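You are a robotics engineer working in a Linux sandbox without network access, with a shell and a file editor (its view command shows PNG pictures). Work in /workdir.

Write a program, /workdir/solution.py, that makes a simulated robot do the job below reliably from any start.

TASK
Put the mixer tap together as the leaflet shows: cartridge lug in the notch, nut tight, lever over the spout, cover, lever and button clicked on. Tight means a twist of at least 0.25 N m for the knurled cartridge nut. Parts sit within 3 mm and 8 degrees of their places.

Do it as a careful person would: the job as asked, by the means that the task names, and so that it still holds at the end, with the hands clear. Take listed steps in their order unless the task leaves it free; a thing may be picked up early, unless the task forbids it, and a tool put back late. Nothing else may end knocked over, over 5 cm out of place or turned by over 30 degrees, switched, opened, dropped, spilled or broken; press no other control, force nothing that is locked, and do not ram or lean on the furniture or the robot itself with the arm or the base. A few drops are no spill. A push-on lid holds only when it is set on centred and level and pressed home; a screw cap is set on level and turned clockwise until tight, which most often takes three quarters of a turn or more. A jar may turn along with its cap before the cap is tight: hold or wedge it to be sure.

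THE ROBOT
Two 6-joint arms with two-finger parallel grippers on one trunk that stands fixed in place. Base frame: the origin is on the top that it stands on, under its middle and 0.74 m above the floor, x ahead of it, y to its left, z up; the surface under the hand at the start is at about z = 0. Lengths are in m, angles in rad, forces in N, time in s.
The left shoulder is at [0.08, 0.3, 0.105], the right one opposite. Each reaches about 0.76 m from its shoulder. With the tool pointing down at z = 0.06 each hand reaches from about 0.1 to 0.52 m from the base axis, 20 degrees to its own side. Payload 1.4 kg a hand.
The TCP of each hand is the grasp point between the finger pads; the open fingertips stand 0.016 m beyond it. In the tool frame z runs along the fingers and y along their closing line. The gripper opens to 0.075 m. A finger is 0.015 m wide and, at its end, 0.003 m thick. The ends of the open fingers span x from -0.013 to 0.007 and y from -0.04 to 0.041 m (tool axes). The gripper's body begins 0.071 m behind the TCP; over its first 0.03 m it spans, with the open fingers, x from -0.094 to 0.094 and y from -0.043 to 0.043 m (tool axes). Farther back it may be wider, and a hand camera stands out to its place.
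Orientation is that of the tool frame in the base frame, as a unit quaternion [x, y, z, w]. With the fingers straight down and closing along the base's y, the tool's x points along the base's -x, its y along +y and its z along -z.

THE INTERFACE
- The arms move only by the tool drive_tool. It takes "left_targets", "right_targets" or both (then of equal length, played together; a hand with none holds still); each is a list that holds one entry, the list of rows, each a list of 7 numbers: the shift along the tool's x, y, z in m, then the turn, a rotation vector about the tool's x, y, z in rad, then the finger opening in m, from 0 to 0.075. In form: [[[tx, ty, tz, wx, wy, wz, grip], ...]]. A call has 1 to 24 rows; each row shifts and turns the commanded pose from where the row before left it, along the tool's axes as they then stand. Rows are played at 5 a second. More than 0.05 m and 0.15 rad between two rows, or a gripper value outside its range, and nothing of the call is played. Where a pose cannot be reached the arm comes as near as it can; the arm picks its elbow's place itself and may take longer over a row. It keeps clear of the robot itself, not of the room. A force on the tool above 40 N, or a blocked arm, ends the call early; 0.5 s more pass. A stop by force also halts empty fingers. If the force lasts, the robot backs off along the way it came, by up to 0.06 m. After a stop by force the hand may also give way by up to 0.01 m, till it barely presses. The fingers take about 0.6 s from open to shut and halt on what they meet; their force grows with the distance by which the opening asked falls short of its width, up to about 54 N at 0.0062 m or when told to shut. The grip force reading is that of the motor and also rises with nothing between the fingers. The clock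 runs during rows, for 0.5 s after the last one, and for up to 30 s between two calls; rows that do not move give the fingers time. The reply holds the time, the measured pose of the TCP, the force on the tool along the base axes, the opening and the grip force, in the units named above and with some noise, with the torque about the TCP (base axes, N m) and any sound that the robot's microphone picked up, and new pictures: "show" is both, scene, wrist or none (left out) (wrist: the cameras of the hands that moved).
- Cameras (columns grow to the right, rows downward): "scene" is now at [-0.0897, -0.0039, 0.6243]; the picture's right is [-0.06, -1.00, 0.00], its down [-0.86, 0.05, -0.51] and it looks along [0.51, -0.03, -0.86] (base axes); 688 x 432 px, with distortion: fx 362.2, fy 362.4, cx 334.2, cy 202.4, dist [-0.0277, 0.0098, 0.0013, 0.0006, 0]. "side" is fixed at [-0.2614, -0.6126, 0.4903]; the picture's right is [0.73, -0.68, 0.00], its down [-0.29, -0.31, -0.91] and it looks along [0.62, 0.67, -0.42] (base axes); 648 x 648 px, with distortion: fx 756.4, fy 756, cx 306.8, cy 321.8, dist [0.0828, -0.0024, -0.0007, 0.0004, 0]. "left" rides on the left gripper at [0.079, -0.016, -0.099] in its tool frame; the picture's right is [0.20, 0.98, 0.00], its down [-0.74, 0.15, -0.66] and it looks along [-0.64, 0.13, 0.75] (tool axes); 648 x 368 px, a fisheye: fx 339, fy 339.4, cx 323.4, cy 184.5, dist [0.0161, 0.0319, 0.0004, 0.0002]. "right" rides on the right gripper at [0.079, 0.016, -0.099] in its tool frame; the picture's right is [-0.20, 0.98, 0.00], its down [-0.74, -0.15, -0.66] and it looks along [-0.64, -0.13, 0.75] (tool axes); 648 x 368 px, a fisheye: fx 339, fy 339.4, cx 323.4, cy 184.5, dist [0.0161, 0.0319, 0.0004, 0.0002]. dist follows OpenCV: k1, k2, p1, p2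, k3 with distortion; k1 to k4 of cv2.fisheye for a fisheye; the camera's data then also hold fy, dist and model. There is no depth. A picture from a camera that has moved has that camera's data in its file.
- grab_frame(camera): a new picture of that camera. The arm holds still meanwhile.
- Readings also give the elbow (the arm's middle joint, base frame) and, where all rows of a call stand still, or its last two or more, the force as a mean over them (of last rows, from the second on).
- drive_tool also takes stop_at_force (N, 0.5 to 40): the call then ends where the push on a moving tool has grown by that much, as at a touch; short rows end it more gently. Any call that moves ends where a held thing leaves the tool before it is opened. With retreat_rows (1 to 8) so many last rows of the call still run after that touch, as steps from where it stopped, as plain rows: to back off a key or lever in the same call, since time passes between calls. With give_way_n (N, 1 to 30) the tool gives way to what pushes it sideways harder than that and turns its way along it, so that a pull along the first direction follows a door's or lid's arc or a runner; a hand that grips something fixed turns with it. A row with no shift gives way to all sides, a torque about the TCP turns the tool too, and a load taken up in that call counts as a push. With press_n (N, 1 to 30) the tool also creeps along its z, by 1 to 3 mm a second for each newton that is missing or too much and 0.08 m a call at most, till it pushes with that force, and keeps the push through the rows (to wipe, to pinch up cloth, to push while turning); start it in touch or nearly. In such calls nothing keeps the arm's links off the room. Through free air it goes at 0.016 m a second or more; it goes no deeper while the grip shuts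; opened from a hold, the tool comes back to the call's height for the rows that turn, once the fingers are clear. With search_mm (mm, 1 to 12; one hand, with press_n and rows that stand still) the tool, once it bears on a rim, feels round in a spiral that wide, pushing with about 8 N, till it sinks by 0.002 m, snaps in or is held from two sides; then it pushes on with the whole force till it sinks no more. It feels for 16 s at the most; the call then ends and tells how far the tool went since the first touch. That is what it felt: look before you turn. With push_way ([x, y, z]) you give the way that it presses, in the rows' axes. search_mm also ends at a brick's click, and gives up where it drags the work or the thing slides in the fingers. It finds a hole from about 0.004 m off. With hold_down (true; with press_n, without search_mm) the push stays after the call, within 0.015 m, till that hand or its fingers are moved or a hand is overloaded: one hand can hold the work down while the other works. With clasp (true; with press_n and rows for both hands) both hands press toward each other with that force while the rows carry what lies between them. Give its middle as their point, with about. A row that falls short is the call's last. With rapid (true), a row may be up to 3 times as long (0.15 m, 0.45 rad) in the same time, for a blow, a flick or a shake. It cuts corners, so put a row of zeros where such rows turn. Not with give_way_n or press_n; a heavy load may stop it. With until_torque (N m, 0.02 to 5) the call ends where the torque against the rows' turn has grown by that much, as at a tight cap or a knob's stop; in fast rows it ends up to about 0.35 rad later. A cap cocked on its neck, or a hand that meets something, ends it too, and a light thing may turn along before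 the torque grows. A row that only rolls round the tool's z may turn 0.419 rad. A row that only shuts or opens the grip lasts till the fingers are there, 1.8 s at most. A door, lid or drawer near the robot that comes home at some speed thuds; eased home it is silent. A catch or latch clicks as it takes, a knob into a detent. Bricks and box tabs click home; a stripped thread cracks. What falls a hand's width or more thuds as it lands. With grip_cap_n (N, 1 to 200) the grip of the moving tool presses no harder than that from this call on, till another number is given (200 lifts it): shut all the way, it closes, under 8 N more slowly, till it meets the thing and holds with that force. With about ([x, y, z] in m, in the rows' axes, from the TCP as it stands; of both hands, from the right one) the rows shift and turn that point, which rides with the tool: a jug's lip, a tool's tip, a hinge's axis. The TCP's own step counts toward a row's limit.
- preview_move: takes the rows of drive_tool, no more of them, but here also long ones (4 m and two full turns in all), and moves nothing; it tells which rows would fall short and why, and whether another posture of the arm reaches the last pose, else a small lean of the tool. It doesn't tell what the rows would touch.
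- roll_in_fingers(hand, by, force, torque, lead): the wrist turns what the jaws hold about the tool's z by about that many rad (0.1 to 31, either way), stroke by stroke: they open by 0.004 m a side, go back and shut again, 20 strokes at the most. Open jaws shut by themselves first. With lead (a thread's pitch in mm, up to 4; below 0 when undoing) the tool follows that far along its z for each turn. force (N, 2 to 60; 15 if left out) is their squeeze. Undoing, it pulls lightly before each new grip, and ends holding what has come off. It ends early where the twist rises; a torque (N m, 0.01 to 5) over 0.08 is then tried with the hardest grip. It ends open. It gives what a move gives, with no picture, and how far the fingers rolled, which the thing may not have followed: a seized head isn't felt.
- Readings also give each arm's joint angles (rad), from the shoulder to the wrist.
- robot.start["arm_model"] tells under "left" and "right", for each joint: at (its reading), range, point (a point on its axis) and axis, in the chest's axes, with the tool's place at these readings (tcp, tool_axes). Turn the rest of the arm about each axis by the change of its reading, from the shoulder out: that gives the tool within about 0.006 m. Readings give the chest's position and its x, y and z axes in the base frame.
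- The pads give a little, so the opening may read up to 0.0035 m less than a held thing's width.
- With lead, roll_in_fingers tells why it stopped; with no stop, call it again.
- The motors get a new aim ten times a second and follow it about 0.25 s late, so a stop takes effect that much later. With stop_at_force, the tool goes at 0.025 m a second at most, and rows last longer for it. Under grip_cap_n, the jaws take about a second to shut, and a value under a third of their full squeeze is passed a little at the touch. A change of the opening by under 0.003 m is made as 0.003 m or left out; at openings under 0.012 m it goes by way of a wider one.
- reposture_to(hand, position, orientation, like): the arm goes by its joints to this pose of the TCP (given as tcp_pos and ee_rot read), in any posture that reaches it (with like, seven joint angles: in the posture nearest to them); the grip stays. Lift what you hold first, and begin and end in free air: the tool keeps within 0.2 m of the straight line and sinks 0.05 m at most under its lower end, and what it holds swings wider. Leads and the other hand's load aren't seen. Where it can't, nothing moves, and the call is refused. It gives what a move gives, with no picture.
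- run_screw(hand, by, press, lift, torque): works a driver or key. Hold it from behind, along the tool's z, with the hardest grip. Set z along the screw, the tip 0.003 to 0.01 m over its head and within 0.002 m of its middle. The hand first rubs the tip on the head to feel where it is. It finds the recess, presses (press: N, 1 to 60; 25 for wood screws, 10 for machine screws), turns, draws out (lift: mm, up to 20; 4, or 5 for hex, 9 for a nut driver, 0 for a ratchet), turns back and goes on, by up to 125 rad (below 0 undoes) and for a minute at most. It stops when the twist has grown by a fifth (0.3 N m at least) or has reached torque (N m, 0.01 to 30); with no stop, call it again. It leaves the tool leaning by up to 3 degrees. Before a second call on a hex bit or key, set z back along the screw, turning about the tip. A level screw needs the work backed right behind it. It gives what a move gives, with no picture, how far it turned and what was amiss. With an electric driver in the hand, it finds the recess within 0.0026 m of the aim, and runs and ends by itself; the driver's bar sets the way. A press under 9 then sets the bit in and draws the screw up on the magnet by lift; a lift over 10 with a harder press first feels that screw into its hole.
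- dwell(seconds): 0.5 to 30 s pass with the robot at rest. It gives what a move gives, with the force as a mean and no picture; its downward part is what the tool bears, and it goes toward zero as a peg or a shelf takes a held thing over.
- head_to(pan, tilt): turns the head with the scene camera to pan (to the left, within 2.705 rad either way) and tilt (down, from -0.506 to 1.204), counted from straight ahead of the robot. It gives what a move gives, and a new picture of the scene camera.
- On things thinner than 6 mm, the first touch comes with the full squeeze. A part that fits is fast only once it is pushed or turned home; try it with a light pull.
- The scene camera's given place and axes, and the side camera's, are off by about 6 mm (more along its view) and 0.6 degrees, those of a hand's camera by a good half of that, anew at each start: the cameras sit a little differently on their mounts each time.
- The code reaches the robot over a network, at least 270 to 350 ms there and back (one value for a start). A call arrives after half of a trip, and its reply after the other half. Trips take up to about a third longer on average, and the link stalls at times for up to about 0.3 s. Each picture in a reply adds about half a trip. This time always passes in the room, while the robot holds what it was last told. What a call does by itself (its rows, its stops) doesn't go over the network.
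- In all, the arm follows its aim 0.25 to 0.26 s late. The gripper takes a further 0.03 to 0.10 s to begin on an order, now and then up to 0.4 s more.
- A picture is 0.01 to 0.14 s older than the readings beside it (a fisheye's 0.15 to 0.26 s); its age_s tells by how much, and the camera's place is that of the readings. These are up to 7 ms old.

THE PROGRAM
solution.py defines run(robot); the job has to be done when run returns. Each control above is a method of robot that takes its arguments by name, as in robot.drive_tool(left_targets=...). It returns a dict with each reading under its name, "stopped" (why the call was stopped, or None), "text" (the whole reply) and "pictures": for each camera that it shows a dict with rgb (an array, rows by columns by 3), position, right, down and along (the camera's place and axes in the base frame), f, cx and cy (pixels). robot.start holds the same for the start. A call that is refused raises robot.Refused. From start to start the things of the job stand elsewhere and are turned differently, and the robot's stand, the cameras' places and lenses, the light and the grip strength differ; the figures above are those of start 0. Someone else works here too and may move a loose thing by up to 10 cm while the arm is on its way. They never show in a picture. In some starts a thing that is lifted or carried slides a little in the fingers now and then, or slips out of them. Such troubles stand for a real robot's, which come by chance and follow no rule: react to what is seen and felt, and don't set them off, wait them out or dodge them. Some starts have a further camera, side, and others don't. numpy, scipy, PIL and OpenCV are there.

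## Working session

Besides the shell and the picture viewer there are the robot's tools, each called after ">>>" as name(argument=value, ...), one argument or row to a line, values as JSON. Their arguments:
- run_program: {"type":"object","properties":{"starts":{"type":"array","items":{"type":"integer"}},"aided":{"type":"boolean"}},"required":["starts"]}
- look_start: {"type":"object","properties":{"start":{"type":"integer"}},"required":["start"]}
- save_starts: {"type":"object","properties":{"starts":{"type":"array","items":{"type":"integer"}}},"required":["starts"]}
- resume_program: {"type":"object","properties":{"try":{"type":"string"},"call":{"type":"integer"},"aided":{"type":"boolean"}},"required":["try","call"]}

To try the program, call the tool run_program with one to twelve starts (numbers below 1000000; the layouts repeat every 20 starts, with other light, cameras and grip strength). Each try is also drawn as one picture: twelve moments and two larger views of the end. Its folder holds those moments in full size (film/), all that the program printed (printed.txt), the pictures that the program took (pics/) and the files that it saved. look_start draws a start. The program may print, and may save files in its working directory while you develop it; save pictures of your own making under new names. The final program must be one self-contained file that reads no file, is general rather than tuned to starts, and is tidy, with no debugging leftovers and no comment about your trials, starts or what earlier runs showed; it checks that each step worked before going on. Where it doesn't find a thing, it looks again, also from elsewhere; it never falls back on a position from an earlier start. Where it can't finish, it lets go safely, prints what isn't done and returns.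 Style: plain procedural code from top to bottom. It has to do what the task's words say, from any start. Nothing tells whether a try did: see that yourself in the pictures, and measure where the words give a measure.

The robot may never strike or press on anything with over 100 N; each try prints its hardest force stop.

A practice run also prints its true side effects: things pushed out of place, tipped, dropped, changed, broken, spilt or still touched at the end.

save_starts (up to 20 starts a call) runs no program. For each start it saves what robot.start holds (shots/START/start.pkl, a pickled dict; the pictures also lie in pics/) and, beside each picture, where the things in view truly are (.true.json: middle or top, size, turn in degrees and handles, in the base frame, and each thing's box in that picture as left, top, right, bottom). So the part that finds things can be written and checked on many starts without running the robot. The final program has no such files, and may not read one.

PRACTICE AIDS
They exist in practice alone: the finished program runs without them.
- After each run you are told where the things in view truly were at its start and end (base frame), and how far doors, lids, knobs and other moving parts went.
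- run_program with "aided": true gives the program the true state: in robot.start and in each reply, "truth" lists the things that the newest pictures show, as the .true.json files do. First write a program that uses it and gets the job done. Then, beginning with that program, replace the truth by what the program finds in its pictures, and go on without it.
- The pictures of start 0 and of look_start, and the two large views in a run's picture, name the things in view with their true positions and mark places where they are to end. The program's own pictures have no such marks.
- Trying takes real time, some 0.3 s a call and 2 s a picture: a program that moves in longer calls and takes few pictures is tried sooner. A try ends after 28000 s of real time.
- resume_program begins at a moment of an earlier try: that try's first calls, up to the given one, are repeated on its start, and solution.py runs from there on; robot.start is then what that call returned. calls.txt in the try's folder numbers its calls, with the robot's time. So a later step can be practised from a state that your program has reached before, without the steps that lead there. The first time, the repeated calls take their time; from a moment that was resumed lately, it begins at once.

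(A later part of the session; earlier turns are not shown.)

```bash
cd /workdir; cat src/c_filter.py src/d_vision.py
```

```text
# ---------------------------------------------------------------- what is believed about the poses
# Each frame has six slots in one covariance. A hand's slots are joint errors: a fixed zero error, and a play
# that changes as the arm moves. The joints also yield to the arm's weight, and the first one has backlash.

FRAMES = [hand + kind for hand in HANDS for kind in ("", " zero", " shoulder", " camera", " fingers")]
FRAMES += ["scene camera", *SHAPES]
SLOTS = {name: slice(6 * i, 6 * i + 6) for i, name in enumerate(FRAMES)}
COVARIANCE = np.zeros((6 * len(FRAMES), 6 * len(FRAMES)))
JOINT_ERROR = {hand + kind: np.zeros(6) for hand in HANDS for kind in ("", " zero")}
ZERO_ERROR = np.array([0.5, 0.5, 0.7, 3.5, 1.4, 2.2]) * DEG
PLAY = np.array([0.09, 0.12, 0.07, 0.12, 0.08, 0.08]) * DEG
YIELD = np.array([0, 1.0, 0, 2.8, 3.2, 0]) * DEG  # for each metre that the TCP stands out from the joint
BACKLASH = 0.13 * DEG
NOWHERE = shift(z=10)  # the pose of a thing that has not been found
LAST_SEEN = {}


def spread(across, up, lean, yaw):
    """A covariance from standard deviations in millimetres and degrees."""
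    return np.diag(np.array([across * MM, across * MM, up * MM, lean * DEG, lean * DEG, yaw * DEG]) ** 2)


def joint_error(hand):
    return JOINT_ERROR[hand] + JOINT_ERROR[hand + " zero"]


def yielding(hand, q):
    return -YIELD * point_jacobian(hand, q)[2]


def true_joints(hand):
    return NOW[hand + " joints"] + NOW[hand + " yield"] + NOW[hand + " slack"] * np.eye(6)[0] + joint_error(hand)


def pose(name):
    if name is None:
        return np.eye(4)
    return tool_at(name, true_joints(name)) if name in HANDS else pose(PARENT[name]) @ LOCAL[name]


def relative(name, other):
    return inv(pose(other)) @ pose(name)


def leverage(name):
    """How the errors in all slots move a frame, in the base's axes."""
    G = np.zeros((6, len(COVARIANCE)))
    while name is not None and name not in HANDS:
        G[:, SLOTS[name]] = adjoint(pose(name))
        name = PARENT[name]
    if name is not None:
        G[:, SLOTS[name]] = G[:, SLOTS[name + " zero"]] = jacobian(name, true_joints(name))
        G[:, SLOTS[name + " shoulder"]] = adjoint(LOCAL[name + " shoulder"])
    return G


def relative_leverage(name, other):
    return adjoint(inv(pose(name))) @ (leverage(name) - leverage(other))


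def doubt(name, other):
    """The covariance of a frame's pose against another's, in its own axes."""
    G = relative_leverage(name, other)
    return G @ COVARIANCE @ G.T


def believe(name, parent, local, covariance):
    """Starts the belief about a frame afresh."""
    PARENT[name], LOCAL[name] = parent, local
    COVARIANCE[SLOTS[name]] = COVARIANCE[:, SLOTS[name]] = 0
    loosen(name, covariance)


def loosen(name, covariance):
    COVARIANCE[SLOTS[name], SLOTS[name]] += covariance


def missing(name):
    return pose(name)[2, 3] > 1


def lose(name):
    """Gives up the belief about a thing, but for the place near which to seek it."""
    LAST_SEEN[name] = pose(name)[:2, 3]
    believe(name, None, NOWHERE, 0)


def remember():
    return dict(PARENT), dict(LOCAL), COVARIANCE.copy()


def recall(beliefs):
    PARENT.update(beliefs[0])
    LOCAL.update(beliefs[1])
    COVARIANCE[:] = beliefs[2]


def rehang(name, parent):
    """Hangs a frame on another parent, just where it is."""
    change = np.eye(len(COVARIANCE))
    change[SLOTS[name]] = relative_leverage(name, parent)
    COVARIANCE[:] = change @ COVARIANCE @ change.T
    PARENT[name], LOCAL[name] = parent, relative(name, parent)


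def learn(G, prior, found, information):
    """Takes in that a pose with this leverage and prior covariance was found this far from the belief."""
    gain = np.linalg.solve(prior, G @ COVARIANCE).T
    step = gain @ found
    COVARIANCE[:] -= gain @ (prior - np.linalg.inv(np.linalg.inv(prior) + information)) @ gain.T
    COVARIANCE[:] = (COVARIANCE + COVARIANCE.T) / 2
    for name in LOCAL:
        LOCAL[name] = LOCAL[name] @ nudge(step[SLOTS[name]])
    for name in JOINT_ERROR:
        JOINT_ERROR[name] += step[SLOTS[name]]


def take_reply(reply):
    """Notes the readings of a reply; the farther an arm has gone, the less is known of its play."""
    NOW["reply"] = reply
    for hand, side in zip(HANDS, (-1, 1)):
        a = reply[hand + "_joint angles"]
        q = np.array([side * a[0], a[1], a[3], a[4], side * (np.pi / 2 - a[5]), -side * a[6]])
        q += np.linalg.lstsq(np.vstack([point_jacobian(hand, q), 0.3 * np.eye(6)]),
                             np.r_[reply[hand + "_tcp_pos"] - read_pose(hand, q)[:3, 3], np.zeros(6)], rcond=None)[0]
        moved = q - NOW.get(hand + " joints", q)
        NOW[hand + " slack"] = np.clip(NOW.get(hand + " slack", 0) - moved[0], -BACKLASH, BACKLASH)
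        NOW[hand + " yield"] = yielding(hand, q + joint_error(hand))
        keep = np.exp(-np.abs(moved).max() / 0.6 - 0.2 * np.minimum(np.abs(moved) / (0.4 * DEG), 1))
        JOINT_ERROR[hand] *= keep
        COVARIANCE[SLOTS[hand]] *= keep[:, None]
        COVARIANCE[:, SLOTS[hand]] *= keep
        loosen(hand, np.diag((1 - keep ** 2) * PLAY ** 2))
        NOW[hand + " joints"], NOW[hand + " opening"] = q, reply[hand + "_gripper_width"]
        SHAPES[hand + " fingers"] = finger_shape(NOW[hand + " opening"])


def camera_frame(picture):
    u, _, v = np.linalg.svd(np.c_[picture["right"], picture["down"], picture["along"]])
    T = shift(*picture["position"])
    T[:3, :3] = u @ v
    return T


def place_scene_camera(picture):
    believe("scene camera", None, camera_frame(picture), spread(5, 8, 0.6, 0.6))


def begin(robot):
    """Sets up the beliefs about the robot. At the start the errors in the joints turn the tool but hardly shift it."""
    NOW["robot"] = robot
    pictures = robot.start["pictures"]
    place_scene_camera(pictures["scene"])
    for name in (*THINGS, "rod stand"):
        believe(name, None, NOWHERE, 0)
    for hand in HANDS:
        believe(hand + " shoulder", None, SHOULDER[hand] @ shift(z=-0.0055) @ turn(1, -1.16 * DEG), spread(1.2, 1.2, 0.2, 0.2))
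    take_reply(robot.start)
    for hand in HANDS:
        q, effect = NOW[hand + " joints"], np.zeros((len(COVARIANCE), 6))
        effect[SLOTS[hand + " zero"]] = np.diag(ZERO_ERROR)
        effect[SLOTS[hand + " shoulder"]][:3] = -point_jacobian(hand, q) * ZERO_ERROR
        COVARIANCE[:] += effect @ effect.T
        loosen(hand, np.diag(PLAY ** 2))
        believe(hand + " camera", hand, inv(read_pose(hand, q)) @ camera_frame(pictures[hand]), spread(2.5, 6, 0.3, 0.3))
        believe(hand + " fingers", hand, np.eye(4), spread(0, 0, 0, 0))
        NOW[hand + " aim"], NOW[hand + " grip"], NOW[hand + " views"] = q, NOW[hand + " opening"], [q]


# ---------------------------------------------------------------- fitting the shapes to pictures

FOUND = 0.55  # the share of its edges that a thing has to show


def project(picture, points):
    """Pixels of points given in the camera's axes."""
    k = picture["dist"]
    x, y, z = np.moveaxis(points, -1, 0)
    r = np.hypot(x, y) + 1e-9
    if picture["model"] == "fisheye":
        t = np.minimum(np.arctan2(r, z), 1.6)
        t2 = t * t
        scale = t * (1 + t2 * (k[0] + t2 * (k[1] + t2 * (k[2] + t2 * k[3])))) / r
        u, v = x * scale, y * scale
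    else:
        x, y = x / np.maximum(z, r / 2), y / np.maximum(z, r / 2)
        r2 = x * x + y * y
        scale = 1 + r2 * (k[0] + r2 * (k[1] + r2 * k[4]))
        u = x * scale + 2 * k[2] * x * y + k[3] * (r2 + 2 * x * x)
        v = y * scale + 2 * k[3] * x * y + k[2] * (r2 + 2 * y * y)
    return np.stack([u * picture["f"] + picture["cx"], v * picture["fy"] + picture["cy"]], -1)


def inside(picture, pixels, border=4):
    height, width = picture["rgb"].shape[:2]
    return np.all((pixels > border) & (pixels < [width - 1 - border, height - 1 - border]), -1)


def colours(picture, pixels, blur):
    if blur not in picture:
        picture[blur] = cv2.GaussianBlur(picture["rgb"].astype(np.float32), (0, 0), blur)
    return cv2.remap(picture[blur], pixels.astype(np.float32), None, cv2.INTER_LINEAR, borderMode=cv2.BORDER_REPLICATE)


def unhidden(camera, name, points):
    """Which of these points, in the base frame, no other thing and no arm hides from the camera."""
    eye = pose(camera)[:3, 3]
    clear = np.ones(len(points), bool)
    for other in SHAPES:
        if other != name and other not in TRAYS and not missing(other):
            T = inv(pose(other))
            clear &= ~hidden(SHAPES[other], put(T, points), put(T, eye), -0.5 * MM)
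    for hand in HANDS:
        if camera != hand + " camera":
            balls = arm_balls(hand, true_joints(hand), 0)[:ARM_BALLS]
            way, to = eye - points, balls[:, None, :3] - points
            along = (np.sum(to * way, 2) / np.sum(way * way, 1)).clip(0, 1)
            clear &= np.all(np.linalg.norm(to - along[..., None] * way, axis=2) > balls[:, 3:], 0)
    return clear


def visible_edges(picture, camera, name, seen):
    """The edge points of a shape that show if it has the pose `seen` in the camera's axes."""
    eye = inv(seen)[:3, 3]
    rows = outline(SHAPES[name], eye)
    rows = rows[inside(picture, project(picture, put(seen, rows[:, :3])))]
    if "fingers" not in name:
        rows = rows[~hidden(SHAPES[name], rows[:, :3], eye)]
    return rows[unhidden(camera, name, put(pose(camera) @ seen, rows[:, :3]))]


def edge_pixels(picture, views, d):
    """For views (pose, edge points) moved by d: the pixels, their outward normals, how they move with d, and tints."""
    out = []
    for i, (seen, rows) in enumerate(views):
        seen = seen @ nudge(d[6 * i:6 * i + 6])
        pixels = project(picture, put(seen, rows[:, :3]))
        step = np.stack([project(picture, put(seen, rows[:, :3] + 1e-5 * e)) - pixels for e in np.eye(3)], 2) / 1e-5
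        normals = np.einsum("nij,nj->ni", step, rows[:, 3:6])[:, ::-1] * [1, -1]
        normals /= np.linalg.norm(normals, axis=1, keepdims=True) + 1e-9
        normals *= np.where(np.einsum("ni,nij,nj->n", normals, step, rows[:, 6:9]) < 0, -1, 1)[:, None]
        slope = np.zeros((len(rows), 2, len(d)))
        slope[..., 6 * i:6 * i + 6] = np.concatenate([step, np.cross(rows[:, None, :3], step)], 2)
        out.append((pixels, normals, slope, rows[:, 10:]))
    return [np.concatenate(parts) for parts in zip(*out)]


def tint_agrees(inner, outer, tint):
    change = np.sum(np.log((inner + 12) / (outer + 12)) * tint, -1)
    return np.where(tint.any(-1), (change / 0.12).clip(0, 1), 1)


def edge_strength(picture, pixels, normals, tint, width):
    """How well the picture shows an edge at these pixels, give or take the width."""
    inner, outer = (colours(picture, pixels + s * width * normals, width / 2) for s in (-1, 1))
    contrast = np.sum((inner - outer) ** 2, -1) / ((inner + outer).mean(-1) / 2 + 40) ** 2
    return contrast / (contrast + 0.06) * tint_agrees(inner, outer, tint)


def probe(picture, pixels, normals, tint, reach):
    """The edges that the picture shows along each normal: their offsets and their strengths."""
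    steps = np.arange(-reach - 3, reach + 3.1, 0.5)
    lines = pixels[:, None] + steps[:, None] * normals[:, None]
    profile = sum(colours(picture, lines + t * (normals[:, ::-1] * [1, -1])[:, None], 0.7) for t in (-1.2, 0, 1.2)) / 3
    slope = np.linalg.norm(profile[:, 2:] - profile[:, :-2], axis=2)
    a, b, c = slope[:, 4:-6], slope[:, 5:-5], slope[:, 6:-4]
    contrast = (b / (profile[:, 6:-6].mean(2) + 40)) ** 2
    strength = np.where((b > a) & (b >= c), contrast / (contrast + 0.01), 0)
    offsets = steps[6:-6] + 0.25 * np.clip((c - a) / (2 * b - a - c + 1e-6), -1, 1)
    return offsets, strength * tint_agrees(profile[:, 1:-11], profile[:, 11:-1], tint[:, None])


def refine(picture, views, prior, d, widths):
    """Moves views onto the nearest edges. Gives a score, the move, the edges' information and which were found."""
    stiffness = np.linalg.inv(prior)
    pixels, normals, slope, tint = edge_pixels(picture, views, d)
    offsets, strength = probe(picture, pixels, normals, tint, int(2 * widths[0] + 2))
    J, step = np.einsum("ni,nij->nj", normals, slope), np.zeros(len(d))
    for width in np.repeat(widths, 3):
        near = strength * np.exp(-0.5 * ((offsets - (J @ step)[:, None]) / width) ** 2)
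        total = near.sum(1) + 1e-12
        weight = total / (total + 0.15) / (2 * width ** 2)
        information = J.T @ (J * weight[:, None])
        step = np.linalg.solve(information + stiffness, J.T @ (weight * np.sum(near * offsets, 1) / total) - stiffness @ d)
    d = d + step
    return np.log1p(total / 0.15).sum() - 0.7 * d @ stiffness @ d, d, information, total / (total + 0.15)


def likely_moves(picture, views, prior, count=6):
    """Draws moves of the views from their prior and keeps those that best meet the picture's edges."""
    found = edge_pixels(picture, views, np.zeros(len(prior)))
    pixels, normals, slope, tint = (part[::len(part) // 160 + 1] for part in found)
    root = np.linalg.cholesky(prior)
    _, sizes, ways = np.linalg.svd((slope @ root).reshape(-1, len(prior)) / np.sqrt(len(pixels)), full_matrices=False)
    root, sizes = root @ ways[sizes > 0.2].T, sizes[sizes > 0.2]
    slope = (slope @ root).reshape(2 * len(pixels), -1).T
    draws, reach = np.zeros((1, len(sizes))), 1.6 * sizes.max(initial=0)
    while reach > 1.2:
        width = float(np.clip(np.round(reach / 3), 2, 5))
        scatter = np.minimum(reach / sizes, 1.6) * RANDOM.uniform(0.5, 1.2, (1000, 1))
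        draws = np.vstack([draws, draws[np.arange(1000) % len(draws)] + RANDOM.normal(0, scatter)])
        moved = pixels + (draws @ slope).reshape(len(draws), -1, 2)
        score = edge_strength(picture, moved, normals, tint, width).sum(1) - 1.5 * np.linalg.norm(draws, axis=1)
        kept = []
        for i in np.argsort(-score)[:150]:
            if len(kept) < 20 and np.all(np.linalg.norm((draws[kept] - draws[i]) * sizes, axis=1) > width):
                kept.append(i)
        draws, reach = draws[kept], min(reach / 2, 5.0)
    return [np.zeros(len(prior))] + list(draws[:count] @ root.T)


def match(picture, camera, names):
    """Fits things to a picture together. Gives how well each of their edge points was found, and what that teaches."""
    views = {name: (relative(name, camera), visible_edges(picture, camera, name, relative(name, camera)))
             for name in names if not missing(name)}
    names = [name for name in views if len(views[name][1]) >= 12]
    if not names:
        return {}, None
    views = [views[name] for name in names]
    G = np.vstack([relative_leverage(name, camera) for name in names])
    prior = G @ COVARIANCE @ G.T + np.kron(np.eye(len(names)), spread(0.2, 0.2, 0.15, 0.15))
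    tries = [refine(picture, views, prior, d, (2.0, 1.3)) for d in likely_moves(picture, views, prior)]
    d = max(tries, key=lambda result: result[0])[1]
    for widths in ((1.3, 1.0), (0.8,)):
        views = [(seen, visible_edges(picture, camera, name, seen @ nudge(move)))
                 for name, (seen, _), move in zip(names, views, d.reshape(-1, 6))]
        if not any(len(rows) for _, rows in views):
            return {}, None
        _, d, information, found = refine(picture, views, prior, d, widths)
    return dict(zip(names, np.split(found, np.cumsum([len(rows) for _, rows in views])))), (G, prior, d, information)


def share(found):
    return np.sum(found) / (len(found) + 1)


def fit(picture, camera, names):
    """Learns from those of the things that show where they are believed to be. Gives the edge points found of each."""
    found, lesson = match(picture, camera, names)
    worst = min(found, key=lambda name: share(found[name]), default=None)
    if worst and share(found[worst]) < FOUND:
        return {**found, **fit(picture, camera, [name for name in found if name != worst])}
    if lesson:
        learn(*lesson)
    return found


# ---------------------------------------------------------------- searching

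def floor_at(places):
    """The height of the table, tray or slab under each of these places."""
    height = np.zeros(len(places))
    for name, top in zip((*TRAYS, "tap"), (TRAY_FLOOR, TRAY_FLOOR, SLAB_TOP)):
        planes, local = SHAPES[name]["blocks"][0], put(inv(pose(name)), places[:, :3] * [1, 1, 0] + [0, 0, 0.002])
        height[(local @ planes[:, :3].T + planes[:, 3]).max(1) < 0] = top
    return height


def showing(name, eye):
    rows = outline(SHAPES[name], eye)
    return rows[~hidden(SHAPES[name], rows[:, :3], eye)]


def place_scores(picture, camera, name, rest, places, count, width):
    """How well so many edge points meet the picture, for a thing that stands at each of the places (x, y, z, yaw)."""
    toward, into = pose(camera)[:3, 3] - places[:, :3], inv(pose(camera))
    sides = np.round(wrap(np.arctan2(toward[:, 1], toward[:, 0]) - places[:, 3]) / 0.35)
    far, high = np.median(np.hypot(toward[:, 0], toward[:, 1])), np.median(toward[:, 2])
    scores = np.zeros(len(places))
    for side in np.unique(sides):
        rows = showing(name, put(inv(rest) @ turn(2, side * 0.35), np.array([far, 0, high])))
        rows = rows[np.linspace(0, len(rows) - 1, min(count, len(rows))).astype(int)]
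        for batch in np.array_split(np.flatnonzero(sides == side), np.sum(sides == side) // 4000 + 1):
            frames = Rotation.from_euler("z", places[batch, 3:]).as_matrix().transpose(0, 2, 1)
            pixels, along, out = (project(picture, put(into, put(rest, rows[:, :3] + step) @ frames + places[batch, None, :3]))
                                  for step in (0, MM * rows[:, 3:6], MM * rows[:, 6:9]))
            normals = (along - pixels)[..., ::-1] * [1, -1]
            normals *= np.where(np.sum(normals * (out - pixels), 2, keepdims=True) < 0, -1, 1)
            normals /= np.linalg.norm(normals, axis=2, keepdims=True) + 1e-9
            scores[batch] = np.mean(edge_strength(picture, pixels, normals, rows[:, 10:], width) * inside(picture, pixels), 1)
    return scores


def painted(picture, camera, name, rest, places):
    """Whether the picture shows a part's colour where the part would be, for each of the places."""
    radius, height, colour, leeway = PAINT[name]
    points = put(rest, ring(radius, height)[:, :3]) + places[:, None, :3]
    seen = np.log(colours(picture, project(picture, put(inv(pose(camera)), points)), 0.7) + 12)
    return np.linalg.norm(np.median(seen[..., ::2] - seen[..., 1:2], 1) - colour, axis=1) < leeway


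def search_area(name):
    """The ranges of x and y in which a thing is sought: a tray on its side of the robot, the rest before the leaflet."""
    if name in TRAYS:
        return (0.12, 0.6), (0, 0.55) if name == "left tray" else (-0.55, 0)
    x, y = NOW["leaflet"]
    return (0.07, x), (y - 0.45, y + 0.45)


def candidates(picture, camera, name, rest):
    """The poses at which a thing, resting in this way, best meets the picture."""
    pitch, turns = (4 if name in PARTS else 12) * MM, name not in PARTS or name in KEYED
    places = np.stack(np.meshgrid(*(np.arange(*ends, pitch) for ends in search_area(name)), 0, 0), -1).reshape(-1, 4)
    places = places[inside(picture, project(picture, put(inv(pose(camera)), places[:, :3])))]
    if name in PARTS and len(places):
        places[:, 2] = floor_at(places)
        places = places[painted(picture, camera, name, rest, places)]
        for other in ("tap", *PARTS):
            places = places[distance(SHAPES[other], put(inv(pose(other)), places[:, :3] + [0, 0, 0.008])) > 0.004]
        places = places[unhidden(camera, name, places[:, :3] + [0, 0, 0.012])]
    if not len(places):
        return []
    toward = pose(camera)[:2, 3] - places[:, :2]
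    places[:, 3] = np.arctan2(toward[:, 1], toward[:, 0])
    places = np.vstack([places + [0, 0, 0, 0.35 * i] for i in range(18 if turns else 1)])
    size = picture["f"] * pitch / np.median(np.linalg.norm(places[:, :3] - pose(camera)[:3, 3], axis=1))
    for step, count, keep in ((1, 24, 150), (0.5, 60, 30), (0.25, 150, 5)):
        if step < 1:
            scatter = step * np.array([pitch, pitch, 0, 0.35 * turns])
            places = np.repeat(places, 30, 0) + RANDOM.normal(0, scatter, (30 * len(places), 4))
        scores = place_scores(picture, camera, name, rest, places, count, float(np.clip(np.round(0.7 * size * step), 2, 7)))
        kept = []
        for i in np.argsort(-scores)[:3000]:
            apart = np.c_[(places[kept, :2] - places[i, :2]) / pitch, wrap(places[kept, 3] - places[i, 3]) / 0.35]
            if len(kept) < keep and np.all(np.linalg.norm(apart, axis=1) > 0.6 / step):
                kept.append(i)
        places = places[kept]
    return [upright(*place) @ rest for place in places]


def suppose(name, T, across):
    """Believes a thing to stand at a pose, the rod with its stand, or to perch on the tap. Gives what stands there."""
    if T[2, 3] > 1.5 * SLAB_TOP:
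        believe(name, "tap", inv(pose("tap")) @ T, spread(2, 3, 7, 10))
        return [name]
    names = [name, "rod stand"] if name == "rod" else [name]
    for each in names:
        believe(each, None, T, spread(across, 0.3, 0.2, 6))
    return names


def search(picture, camera, name):
    """Seeks a missing thing all over a picture. In an unlikely place a part has to show more clearly to count."""
    def near_last_seen(T):
        return np.linalg.norm(T[:2, 3] - LAST_SEEN.get(name, np.inf)) < 0.12

    beliefs, best, poses = remember(), (0, None), candidates(picture, camera, name, np.eye(4))
    if name in PARTS and near_last_seen(pose("tap")):
        poses += [pose("tap") @ seat(name, height) for height in np.arange(SEAT[name], RIM[name] + 0.002, 0.005)]
    for T in poses:
        likely = name not in PARTS or near_last_seen(T) or floor_at(T[None, :3, 3])[0] == TRAY_FLOOR
        names = suppose(name, T, 3)
        found = np.hstack([[], *match(picture, camera, names)[0].values()])
        whole = sum(len(showing(each, relative(camera, each)[:3, 3])) for each in names)
        worth = np.sum(found - 0.45) / whole - (0.16 if likely else 0.25)
        best = (worth, T) if worth > best[0] else best
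        recall(beliefs)
    if best[1] is not None and share(fit(picture, camera, suppose(name, best[1], 40)).get(name, [])) < FOUND:
        recall(beliefs)


def track(picture, camera, name):
    """Fits a held part, which may have slid between the pads."""
    loosen(name, spread(0.2, 0.2, 0.3, 0.3))
    beliefs, firm = remember(), match(picture, camera, [name])[0].get(name, [])
    A = adjoint(inv(LOCAL[name]))
    loosen(name, A @ np.diag(np.array([3 * MM, 0.5 * MM, 4 * MM, 1 * DEG, 8 * DEG, 2 * DEG]) ** 2) @ A.T)
    if share(match(picture, camera, [name])[0].get(name, [])) < share(firm) + 0.08:
        recall(beliefs)
    return fit(picture, camera, [name])


def photograph(camera):
    return NOW["robot"].grab_frame(camera=camera)["pictures"][camera]


def look(camera, needed=None, picture=None):
    """Learns from all that a picture shows, notes what is gone from its place and seeks what is missing.

    The thing that is needed has to show. Parts are too small for the scene camera to find.
    """
    picture, camera = picture or photograph(camera), camera + " camera"
    found = fit(picture, camera, [name for name in THINGS if PARENT[name] not in HANDS])
    for name in PARTS:
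        if PARENT[name] in HANDS and camera == PARENT[name] + " camera":
            found.update(track(picture, camera, name))
    gone = []
    for name in THINGS:
        if PARENT[name] is None and not missing(name):
            edges = np.hstack([[], *(found[each] for each in found if name in (each, PARENT[each]))])
            in_view = len(edges) > 0.5 * len(showing(name, relative(camera, name)[:3, 3]))
            if share(edges) < (0.5 if name == needed else 0.35 * in_view):
                gone.append(name)
    for name in gone:
        lose(name)
    for name in filter(missing, TRAYS):
        search(picture, camera, name)
    if not any(map(missing, TRAYS)):
        NOW["leaflet"] = (pose(TRAYS[0]) + pose(TRAYS[1]))[:2, 3] / 2 + [0.147, 0]
    if "leaflet" in NOW and missing("tap"):
        search(picture, camera, "tap")
    if camera != "scene camera" and not missing("tap"):
        for name in filter(missing, PARTS):
            search(picture, camera, name)
    if needed in gone:
        raise Trouble(f"the {needed} is not where it was")
    return found
```

```bash
cd /workdir; cat src/e_motion.py src/f_plan.py
```

```text
# ---------------------------------------------------------------- keeping clear

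LINK_BALLS = np.array([[0, 0, 0, -70, 60], [0, 0, 0, 0, 62]] + [[1, 0, 0, z, 46] for z in (60, 110, 160, 210, 264)]
                      + [[2, 20, 0, 45, 48]] + [[2, x, 0, 60, 36] for x in (75, 120, 165, 205)]
                      + [[3, 0, 0, 0, 42], [3, 0, 0, -70, 42], [3, 45, 0, -70, 36], [5, 0, 0, -45, 38],
                         [6, 79, 0, -99, 26]])  # link, place, radius
ARM_BALLS = len(LINK_BALLS)
BODY_BALLS = np.array([[x, y, -90, 26] for x in (-70, -40, -5) for y in (-22, 22)] + [[40, 0, -108, 20]])
FINGER_BALLS = np.array([[1, 1, 11, 5], [-3, 2, 0, 8], [-14, 3, -12, 10], [-2, 3, -16, 10], [-6, 8, -38, 14],
                         [-34, 6, -38, 16], [-6, 11, -60, 16], [-44, 10, -60, 18], [-76, 11, -62, 18]])
POLE = np.array([[0.03 - 0.2 * z, 0, z, 0.065 if z < 0.1 else 0.04] for z in np.arange(0.02, 0.62, 0.05)])


def other_hand(hand):
    return HANDS[hand == "left"]


def held_by(hand):
    return next((name for name in PARTS if PARENT[name] == hand), None)


def load_balls(name):
    """Balls that fill a part, in its own axes."""
    balls = [[0, 0, z, outer] for _, _, outer, z0, z1 in SHAPES[name]["tubes"]
             for z in np.linspace(min(z0 + outer / 2, z1), max(z1 - outer / 2, z0), 2)]
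    return np.array(balls + [[x * MM, 0, 19 * MM, 11 * MM] for x in (35, 55, 76) if name == "lever"])


def arm_balls(hand, q, opening, load=None):
    frames = links(hand, q)
    balls = [np.r_[put(frames[link], np.array(rest[:3]) * MM), rest[3] * MM] for link, *rest in LINK_BALLS.tolist()]
    fingers = FINGER_BALLS * MM + [0, opening / 2, 0, 0]
    own = np.vstack([BODY_BALLS * MM, fingers, fingers * [1, -1, 1, 1]])
    if load:
        carried = load_balls(load[0])
        own = np.vstack([own, np.c_[put(load[1], carried[:, :3]), carried[:, 3]]])
    return np.vstack([balls, np.c_[put(frames[6], own[:, :3]), own[:, 3]]])


def load_of(hand):
    name = held_by(hand)
    return name and (name, LOCAL[name])


def gap(some, others):
    return (np.linalg.norm(some[:, None, :3] - others[:, :3], axis=2) - some[:, 3:] - others[:, 3]).min()


def surroundings(hand, skip=(), alone=False):
    """What an arm has to keep clear of: the things that no hand holds, the camera's pole and the other arm."""
    things = [(SHAPES[name], inv(pose(name))) for name in ("tap", "rod stand", *PARTS)
              if name not in skip and PARENT[name] not in HANDS]
    other = other_hand(hand)
    balls = arm_balls(other, true_joints(other), NOW[other + " opening"], load_of(other))
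    return things, np.vstack([POLE, balls[:2] if alone else balls + [0, 0, 0, 0.03]])


def safe_floor():
    """The height that the hands keep above: that of the tallest thing whose place is not known."""
    return 0.1 if missing("tap") or missing("rod stand") else 0.06 if any(map(missing, PARTS)) else TRAY_FLOOR


def clearance(hand, q, opening, around, load=None, floor=0.0):
    """The room between an arm and the floor, the robot, the leaflet that leans back behind the trays, and each thing."""
    balls = arm_balls(hand, q, opening, load)
    moving, radius = balls[2:, :3], balls[2:, 3]
    x, y = NOW.get("leaflet", (1, 0))
    before = (x + 0.7 * moving[:, 2] - moving[:, 0]) / np.hypot(1, 0.7)
    beside = np.maximum(np.abs(moving[:, 1] - y) - 0.215, moving[:, 2] - 0.27)
    return np.array([(balls[7:, 2] - balls[7:, 3]).min() - floor, gap(balls[2:], around[1]),
                     gap(balls[14:], balls[:6]) - 0.018, (np.maximum(before, beside) - radius).min(),
                     *((distance(model, put(T, moving)) - radius).min() for model, T in around[0])])


def route(hand, goal, room=0.025):
    """Joint waypoints to a goal. Near either end the room may be as small as it is there."""
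    start, around, floor = true_joints(hand), surroundings(hand), safe_floor()
    opening = max(NOW[hand + " opening"], NOW[hand + " grip"])

    def free(q):
        return clearance(hand, q, opening, around, load_of(hand), floor)

    def needed(q):
        return np.minimum(room, np.minimum(*(there + 0.04 * np.abs(q - end).max() for end, there in ends)))

    def open_way(a, b):
        way = np.linspace(a, b, int(np.abs(a - b).max() / 0.05) + 2)
        return all(np.all(free(q) > needed(q)) for q in RANDOM.permutation(way))

    ends = [(q, free(q) - 0.002) for q in (start, goal)]
    if open_way(start, goal):
        return [goal]
    for size in (0.15, 0.3, 0.5, 0.8):
        lift = [0, -size / 2, -size / 2, 0, 0, 0]
        ways = [[np.clip(q + lift + RANDOM.normal(0, size / 2, 6), LOWEST + 0.1, HIGHEST - 0.1) for q in middles]
                for middles in ([(start + goal) / 2], [start], [goal], [start, goal]) for _ in range(30)]
        for way in sorted(ways, key=lambda w: np.linalg.norm(np.diff([start, *w, goal], axis=0), axis=1).sum()):
            if all(map(open_way, [start] + way, way + [goal])):
                return way + [goal]
    raise Trouble(f"the {hand} arm finds no free way")


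# ---------------------------------------------------------------- moving
# The joints stick: they trail their aim by DRAG, and a short kick of the aim beyond BREAKAWAY makes them creep.

DRAG = np.array([0.35, 0.8, 0.8, 0.8, 0.8, 0.9]) * DEG
SAG = np.array([0, 0.25, 0.1, 0, 0, 0]) * DEG
BREAKAWAY = {hand: np.tile(np.array([0.9, 1.75, 1.85, 1.7, 1.8, 1.7]) * DEG, (2, 1)) for hand in HANDS}


def play(hand, aims, grip=None, **options):
    """Leads the arm's aim through these joint readings, at least one row for each."""
    NOW[hand + " grip"] = grip = float(np.clip(NOW[hand + " grip"] if grip is None else grip, 0, 0.075))
    rows = []
    for q in np.clip(aims, LOWEST, HIGHEST):
        here, goal = tool_at(hand, NOW[hand + " aim"]), tool_at(hand, q)
        d = twist(inv(here) @ goal)
        count = int(max(np.linalg.norm(d[:3]) / 0.048, np.linalg.norm(d[3:]) / 0.145)) + 1
        way = [between(here, goal, i / count) for i in range(count + 1)]
        rows += [[*twist(inv(a) @ b).tolist(), grip] for a, b in zip(way, way[1:])]
        NOW[hand + " aim"] = q
    for first in range(0, len(rows), 24):
        reply = NOW["robot"].drive_tool(**{hand + "_targets": [rows[first:first + 24]]}, **options)
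        take_reply(reply)
        name, stopped = held_by(hand), reply["stopped"] or "out of reach" in reply["text"]
        if "snap" in reply["text"]:
            NOW["clicked"] = name
        if stopped:
            NOW[hand + " aim"], NOW[hand + " stopped"] = NOW[hand + " joints"], True
        if name and NOW[hand + " opening"] < 0.003:
            lose(name)
            raise Trouble(f"the {name} slipped out of the fingers")
        if stopped:
            raise Trouble(f"the {hand} arm was stopped ({reply['stopped'] or 'out of reach'})")
    return reply


def restate_aim(hand):
    """After a stop the arm's aim is only roughly known, so it is set anew once the hand is in free air."""
    NOW[hand + " aim"] = np.clip(rest(hand), LOWEST + 0.02, HIGHEST - 0.02)
    T = read_pose(hand, NOW[hand + " aim"])
    try:
        take_reply(NOW["robot"].reposture_to(hand=hand, position=T[:3, 3].tolist(), like=NOW["reply"][hand + "_joint angles"],
                                             orientation=Rotation.from_matrix(T[:3, :3]).as_quat().tolist()))
    except NOW["robot"].Refused:
        pass


def rest(hand):
    """The aim at which the joints stay where they are."""
    return NOW[hand + " joints"] - SAG


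def set_grip(hand, opening, **options):
    return play(hand, [NOW[hand + " aim"]] * 2, opening, **options)


def aim_for(hand, q):
    """The aim that brings a joint without friction to these true angles."""
    return q - yielding(hand, q) - joint_error(hand) - SAG


def follow(hand, path, grip=None, **options):
    """Moves through true joint angles, with the aim so far ahead as the joints drag."""
    if np.isnan(path).any():
        raise Trouble(f"the {hand} arm cannot reach there")
    way = np.clip(np.diff([true_joints(hand), *path], axis=0) / (0.15 * DEG), -1, 1)
    aims = np.array([aim_for(hand, q) for q in path]) + way * BACKLASH * np.eye(6)[0]
    return play(hand, [*(aims + way * DRAG), aims[-1] + way[-1] * DRAG, aims[-1]], grip, **options)


def travel(hand, goal, grip=None, room=0.025):
    """Goes to true joint angles by a free way."""
    if joint_room(goal) < -0.1:
        raise Trouble(f"the {hand} arm cannot reach there")
    if NOW.pop(hand + " stopped", False):
        restate_aim(hand)
    path, a = [], true_joints(hand)
    for b in route(hand, goal, room):
        for count in range(1, 80):
            way = np.linspace(a, b, count + 1)
            steps = np.array([twist(inv(tool_at(hand, p)) @ tool_at(hand, q)) for p, q in zip(way, way[1:])])
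            if np.linalg.norm(steps[:, :3], axis=1).max() < 0.036 and np.linalg.norm(steps[:, 3:], axis=1).max() < 0.11:
                break
        path, a = path + list(way[1:]), b
    if len(path) > 1:
        path.insert(-1, 0.3 * path[-2] + 0.7 * path[-1])
    return follow(hand, path, grip)


def glide(hand, goal, step=0.008, grip=None, **options):
    """Moves the tool along a straight line."""
    start = pose(hand)
    d = twist(inv(start) @ goal)
    count = int(max(np.linalg.norm(d[:3]) / step, np.linalg.norm(d[3:]) / 0.06)) + 1
    return follow(hand, [joints_for(hand, between(start, goal, (i + 1) / count)) for i in range(count)], grip, **options)


def kick(hand, wanted):
    """Makes the joints creep by these small angles, and learns how hard each has to be kicked."""
    before, way = NOW[hand + " joints"], np.sign(wanted) * (np.abs(wanted) > 0.04 * DEG)
    wanted[0] += abs(way[0]) * NOW[hand + " slack"] + way[0] * BACKLASH
    wanted = np.clip(wanted, -0.9 * DEG, 0.9 * DEG)
    entry = (way > 0).astype(int), np.arange(6)
    play(hand, [rest(hand) + way * BREAKAWAY[hand][entry] + np.abs(way) * wanted / 0.65, rest(hand) + wanted])
    short = way * (wanted - NOW[hand + " joints"] + before)
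    BREAKAWAY[hand][entry] = np.clip(BREAKAWAY[hand][entry] + np.clip(0.5 * short, -0.15 * DEG, 0.08 * DEG),
                                     1.5 * DRAG, 3.2 * DRAG)


def settle(hand, goal, point=np.eye(4), within=0.5 * MM, rounds=8):
    """Creeps until a frame that rides on the tool has the goal pose, minding its place more than its turn."""
    for _ in range(rounds):
        here = pose(hand) @ point
        scale = np.array([1, 1, 0.7, 0.05, 0.05, 0.05])
        miss = twist(inv(here) @ goal) * scale
        if np.linalg.norm(miss) < within:
            return True
        J = scale[:, None] * (adjoint(inv(here)) @ jacobian(hand, true_joints(hand)))
        cost = np.diag([0.02, 0.02, 0.02, 0.008, 0.008, 0.004]) * min(1, 1.5 * MM / np.linalg.norm(miss))
        kick(hand, np.linalg.solve(J.T @ J + cost ** 2, J.T @ miss))
    return False


STIFFNESS = np.array([70, 80, 80, 15, 15, 15])  # N m for each radian by which a joint lags its aim


def bear(hand, tools, spot, force, hold=2, **options):
    """Leads the tool through these poses while it pushes down at a spot with this force."""
    path = np.array([joints_for(hand, tool) for tool in tools])
    way = np.clip(np.diff(path, axis=0, prepend=path[:1]) / (0.15 * DEG), -1, 1)
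    load = np.r_[0, 0, -force, -force * spot[1], force * spot[0], 0]
    aims = [aim_for(hand, q) + jacobian(hand, q).T @ load / STIFFNESS for q in path]
    return play(hand, [*(aims + way * DRAG)] + aims[-1:] * hold, **options)


# ---------------------------------------------------------------- choosing grips and views

def by_part(*values, unit=MM):
    return {name: np.multiply(value, unit) for name, value in zip(PARTS, values)}


#                  seal, cartridge, nut, cover, lever, button, rod
TIPS = by_part(5.5, 29, 8, 12, 7, 3, 82)  # the height of the fingertips on the part
WIDTH = by_part(33.6, 24.4, 50, 57.2, 42, 18.6, 13.4)  # its width there
SQUEEZE = by_part(25, 30, 25, 200, 200, 200, 25, unit=1)  # the most that the fingers press on it, in newtons
RIM = by_part(112, 112, 154, 154, 154, 169, 72)  # the height on the tap at which its foot meets the first rim
RELEASE = by_part(108.5, 96, 107.5, 100, 138, 163, 58)  # that at which it is let go
SEAT = by_part(84, 96, 108, 100, 138, 163, 35)  # that at which it comes to rest
TUBE = -44 * MM
PARKED = {hand: np.array([side * 0.35, -0.1, 1.1, 1.35, 0, 0]) for hand, side in zip(HANDS, (1, -1))}


def seat(name, height):
    """The pose on the tap of a part whose foot is at this height."""
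    return shift(TUBE if name == "rod" else 0, 0, height)


def grip_frame(name, yaw, lean):
    """The pose of a leaning tool in the axes of the part that it holds."""
    height = TIPS[name] + 0.005 * np.sin(lean) + 0.006 * np.cos(lean)
    return upright(0, 0, height, yaw) @ turn(1, -lean) @ DOWN @ shift(-0.002, 0, -0.010)


def open_for(name, play_room):
    return min(WIDTH[name] + play_room, 0.075)


def ease(hand, tool, rise, opening, around):
    """How comfortably an arm holds a pose and rises from it: above 0 where it has room to spare."""
    joints = [joints_for(hand, shift(z=z) @ tool) for z in (0, rise)]
    room = (min(map(joint_room, joints)) - 0.07) / 0.23
    if room < -0.3:
        return -1.0
    free = (min(clearance(hand, q, opening, around, floor=-0.005).min() for q in joints) - 0.002) / 0.01
    low, high = sorted((min(room, 1), min(free, 1)))
    return low * (1 + 0.3 * max(high, 0))


def ease_to_take(hand, name, tool, around):
    return ease(hand, tool, 0.045, open_for(name, 0.026), around)


def best_goal(hand, name, grip, goals, around):
    """The ease and the one of these poses at which a hand with this grip best lets a part go."""
    eases = []
    for goal in goals:
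        on_tap = goal[2, 3] > 0.03
        eases.append(ease(hand, goal @ grip, RIM[name] + 0.015 - goal[2, 3] if on_tap else 0.045, open_for(name, 0.01), around))
        if name == "rod" and on_tap and eases[-1] > 0:  # it is best seen with the tap neither before nor behind it
            x, y, _ = (inv(pose("tap") @ seat(name, 0)) @ goal @ grip @ LOCAL[hand + " camera"])[:3, 3]
            eases[-1] *= np.clip((abs(y) / np.hypot(x, y) - 0.5) / 0.35, 0.02, 1)
    return max(eases), goals[int(np.argmax(eases))]


def turned_every_way(T):
    return [T @ turn(2, yaw * DEG) for yaw in range(0, 360, 10)]


def goals_on_tap(name):
    T = pose("tap") @ seat(name, RELEASE[name])
    return [T] if name in KEYED else turned_every_way(T)


def choose_grip(name, place, goals):
    """The worth, hand and grip that do best for bringing a part from a pose to one of the goals."""
    best = 0, None, None
    for hand in HANDS:
        around = surroundings(hand, skip=(name,), alone=True)
        for lean in np.arange(10, 56, 5) * DEG:
            put_ease = None
            for yaw in np.arange(0, 360, 10) * DEG:
                grip = grip_frame(name, yaw, lean)
                beside_blade = name != "lever" or abs(np.sin(yaw)) < 0.55
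                take_ease = beside_blade and ease_to_take(hand, name, place @ grip, around)
                if take_ease > 0:
                    if put_ease is None or name in KEYED:
                        put_ease = best_goal(hand, name, grip, goals, around)[0]
                    worth = min(take_ease, put_ease) + 0.1 * max(take_ease, put_ease) + 1 - lean
                    if put_ease > 0 and worth > best[0]:
                        best = worth, hand, grip
    return best


def free_spots(name):
    """For each tray, the place on it with the most room for a part; for the rod, its stand."""
    if name == "rod":
        return [pose("rod stand")]
    spots = []
    for tray in TRAYS:
        grid = put(pose(tray), np.array([(x, y, 15) for x in (-50, -25, 0, 25, 50) for y in (-30, 0, 30)]) * MM)
        room = np.min([distance(model, put(T, grid)) for model, T in surroundings("left", skip=(name,))[0]], 0)
        best = np.argmax(np.minimum(room, 0.11) - 0.2 * np.linalg.norm(grid - pose(tray)[:3, 3], axis=1))
        spots.append(shift(*grid[best, :2], TRAY_FLOOR))
    return spots


def stopovers(name):
    """Poses on the trays from which a part can well be brought to the tap."""
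    places = [spot @ turn(2, yaw * DEG) for spot in free_spots(name) for yaw in range(0, 360, 30 if name in KEYED else 360)]
    worths = [choose_grip(name, place, goals_on_tap(name))[0] for place in places]
    places = [place for place, worth in zip(places, worths) if worth > 0.75 * max(worths)]
    return places if name in KEYED else [T for place in places for T in turned_every_way(place)]


def viewing_joints(hand, spot, away, worth):
    """Joint angles at which a hand's camera sees a spot past its fingers, from this far away.

    Among the poses with room around them it takes the one of most worth(way, q), `way` pointing to the camera.
    """
    around, floor, options = surroundings(hand), safe_floor(), []
    draws = RANDOM.uniform((-np.pi, 0.15, -1.5, 0.9, 0.05), (np.pi, 1.4, 1.5, 1.25, 0.3), (3000, 5))
    for bearing, height, roll, far, aside in draws:
        toward = upright(*spot, bearing) @ turn(1, np.pi / 2 + height) @ turn(2, np.pi / 2 + roll)
        q = joints_for(hand, toward @ shift(z=-far * away) @ turn(0, -aside) @ inv(LOCAL[hand + " camera"]))
        if joint_room(q) > 0.1:
            options.append((worth(-toward[:3, 2], q) - far, q))
    for _, q in sorted(options, key=lambda option: -option[0]):
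        if clearance(hand, q, 0.075, around, floor=floor).min() > 0.03:
            return q
    raise Trouble(f"the {hand} hand finds no viewpoint")
```

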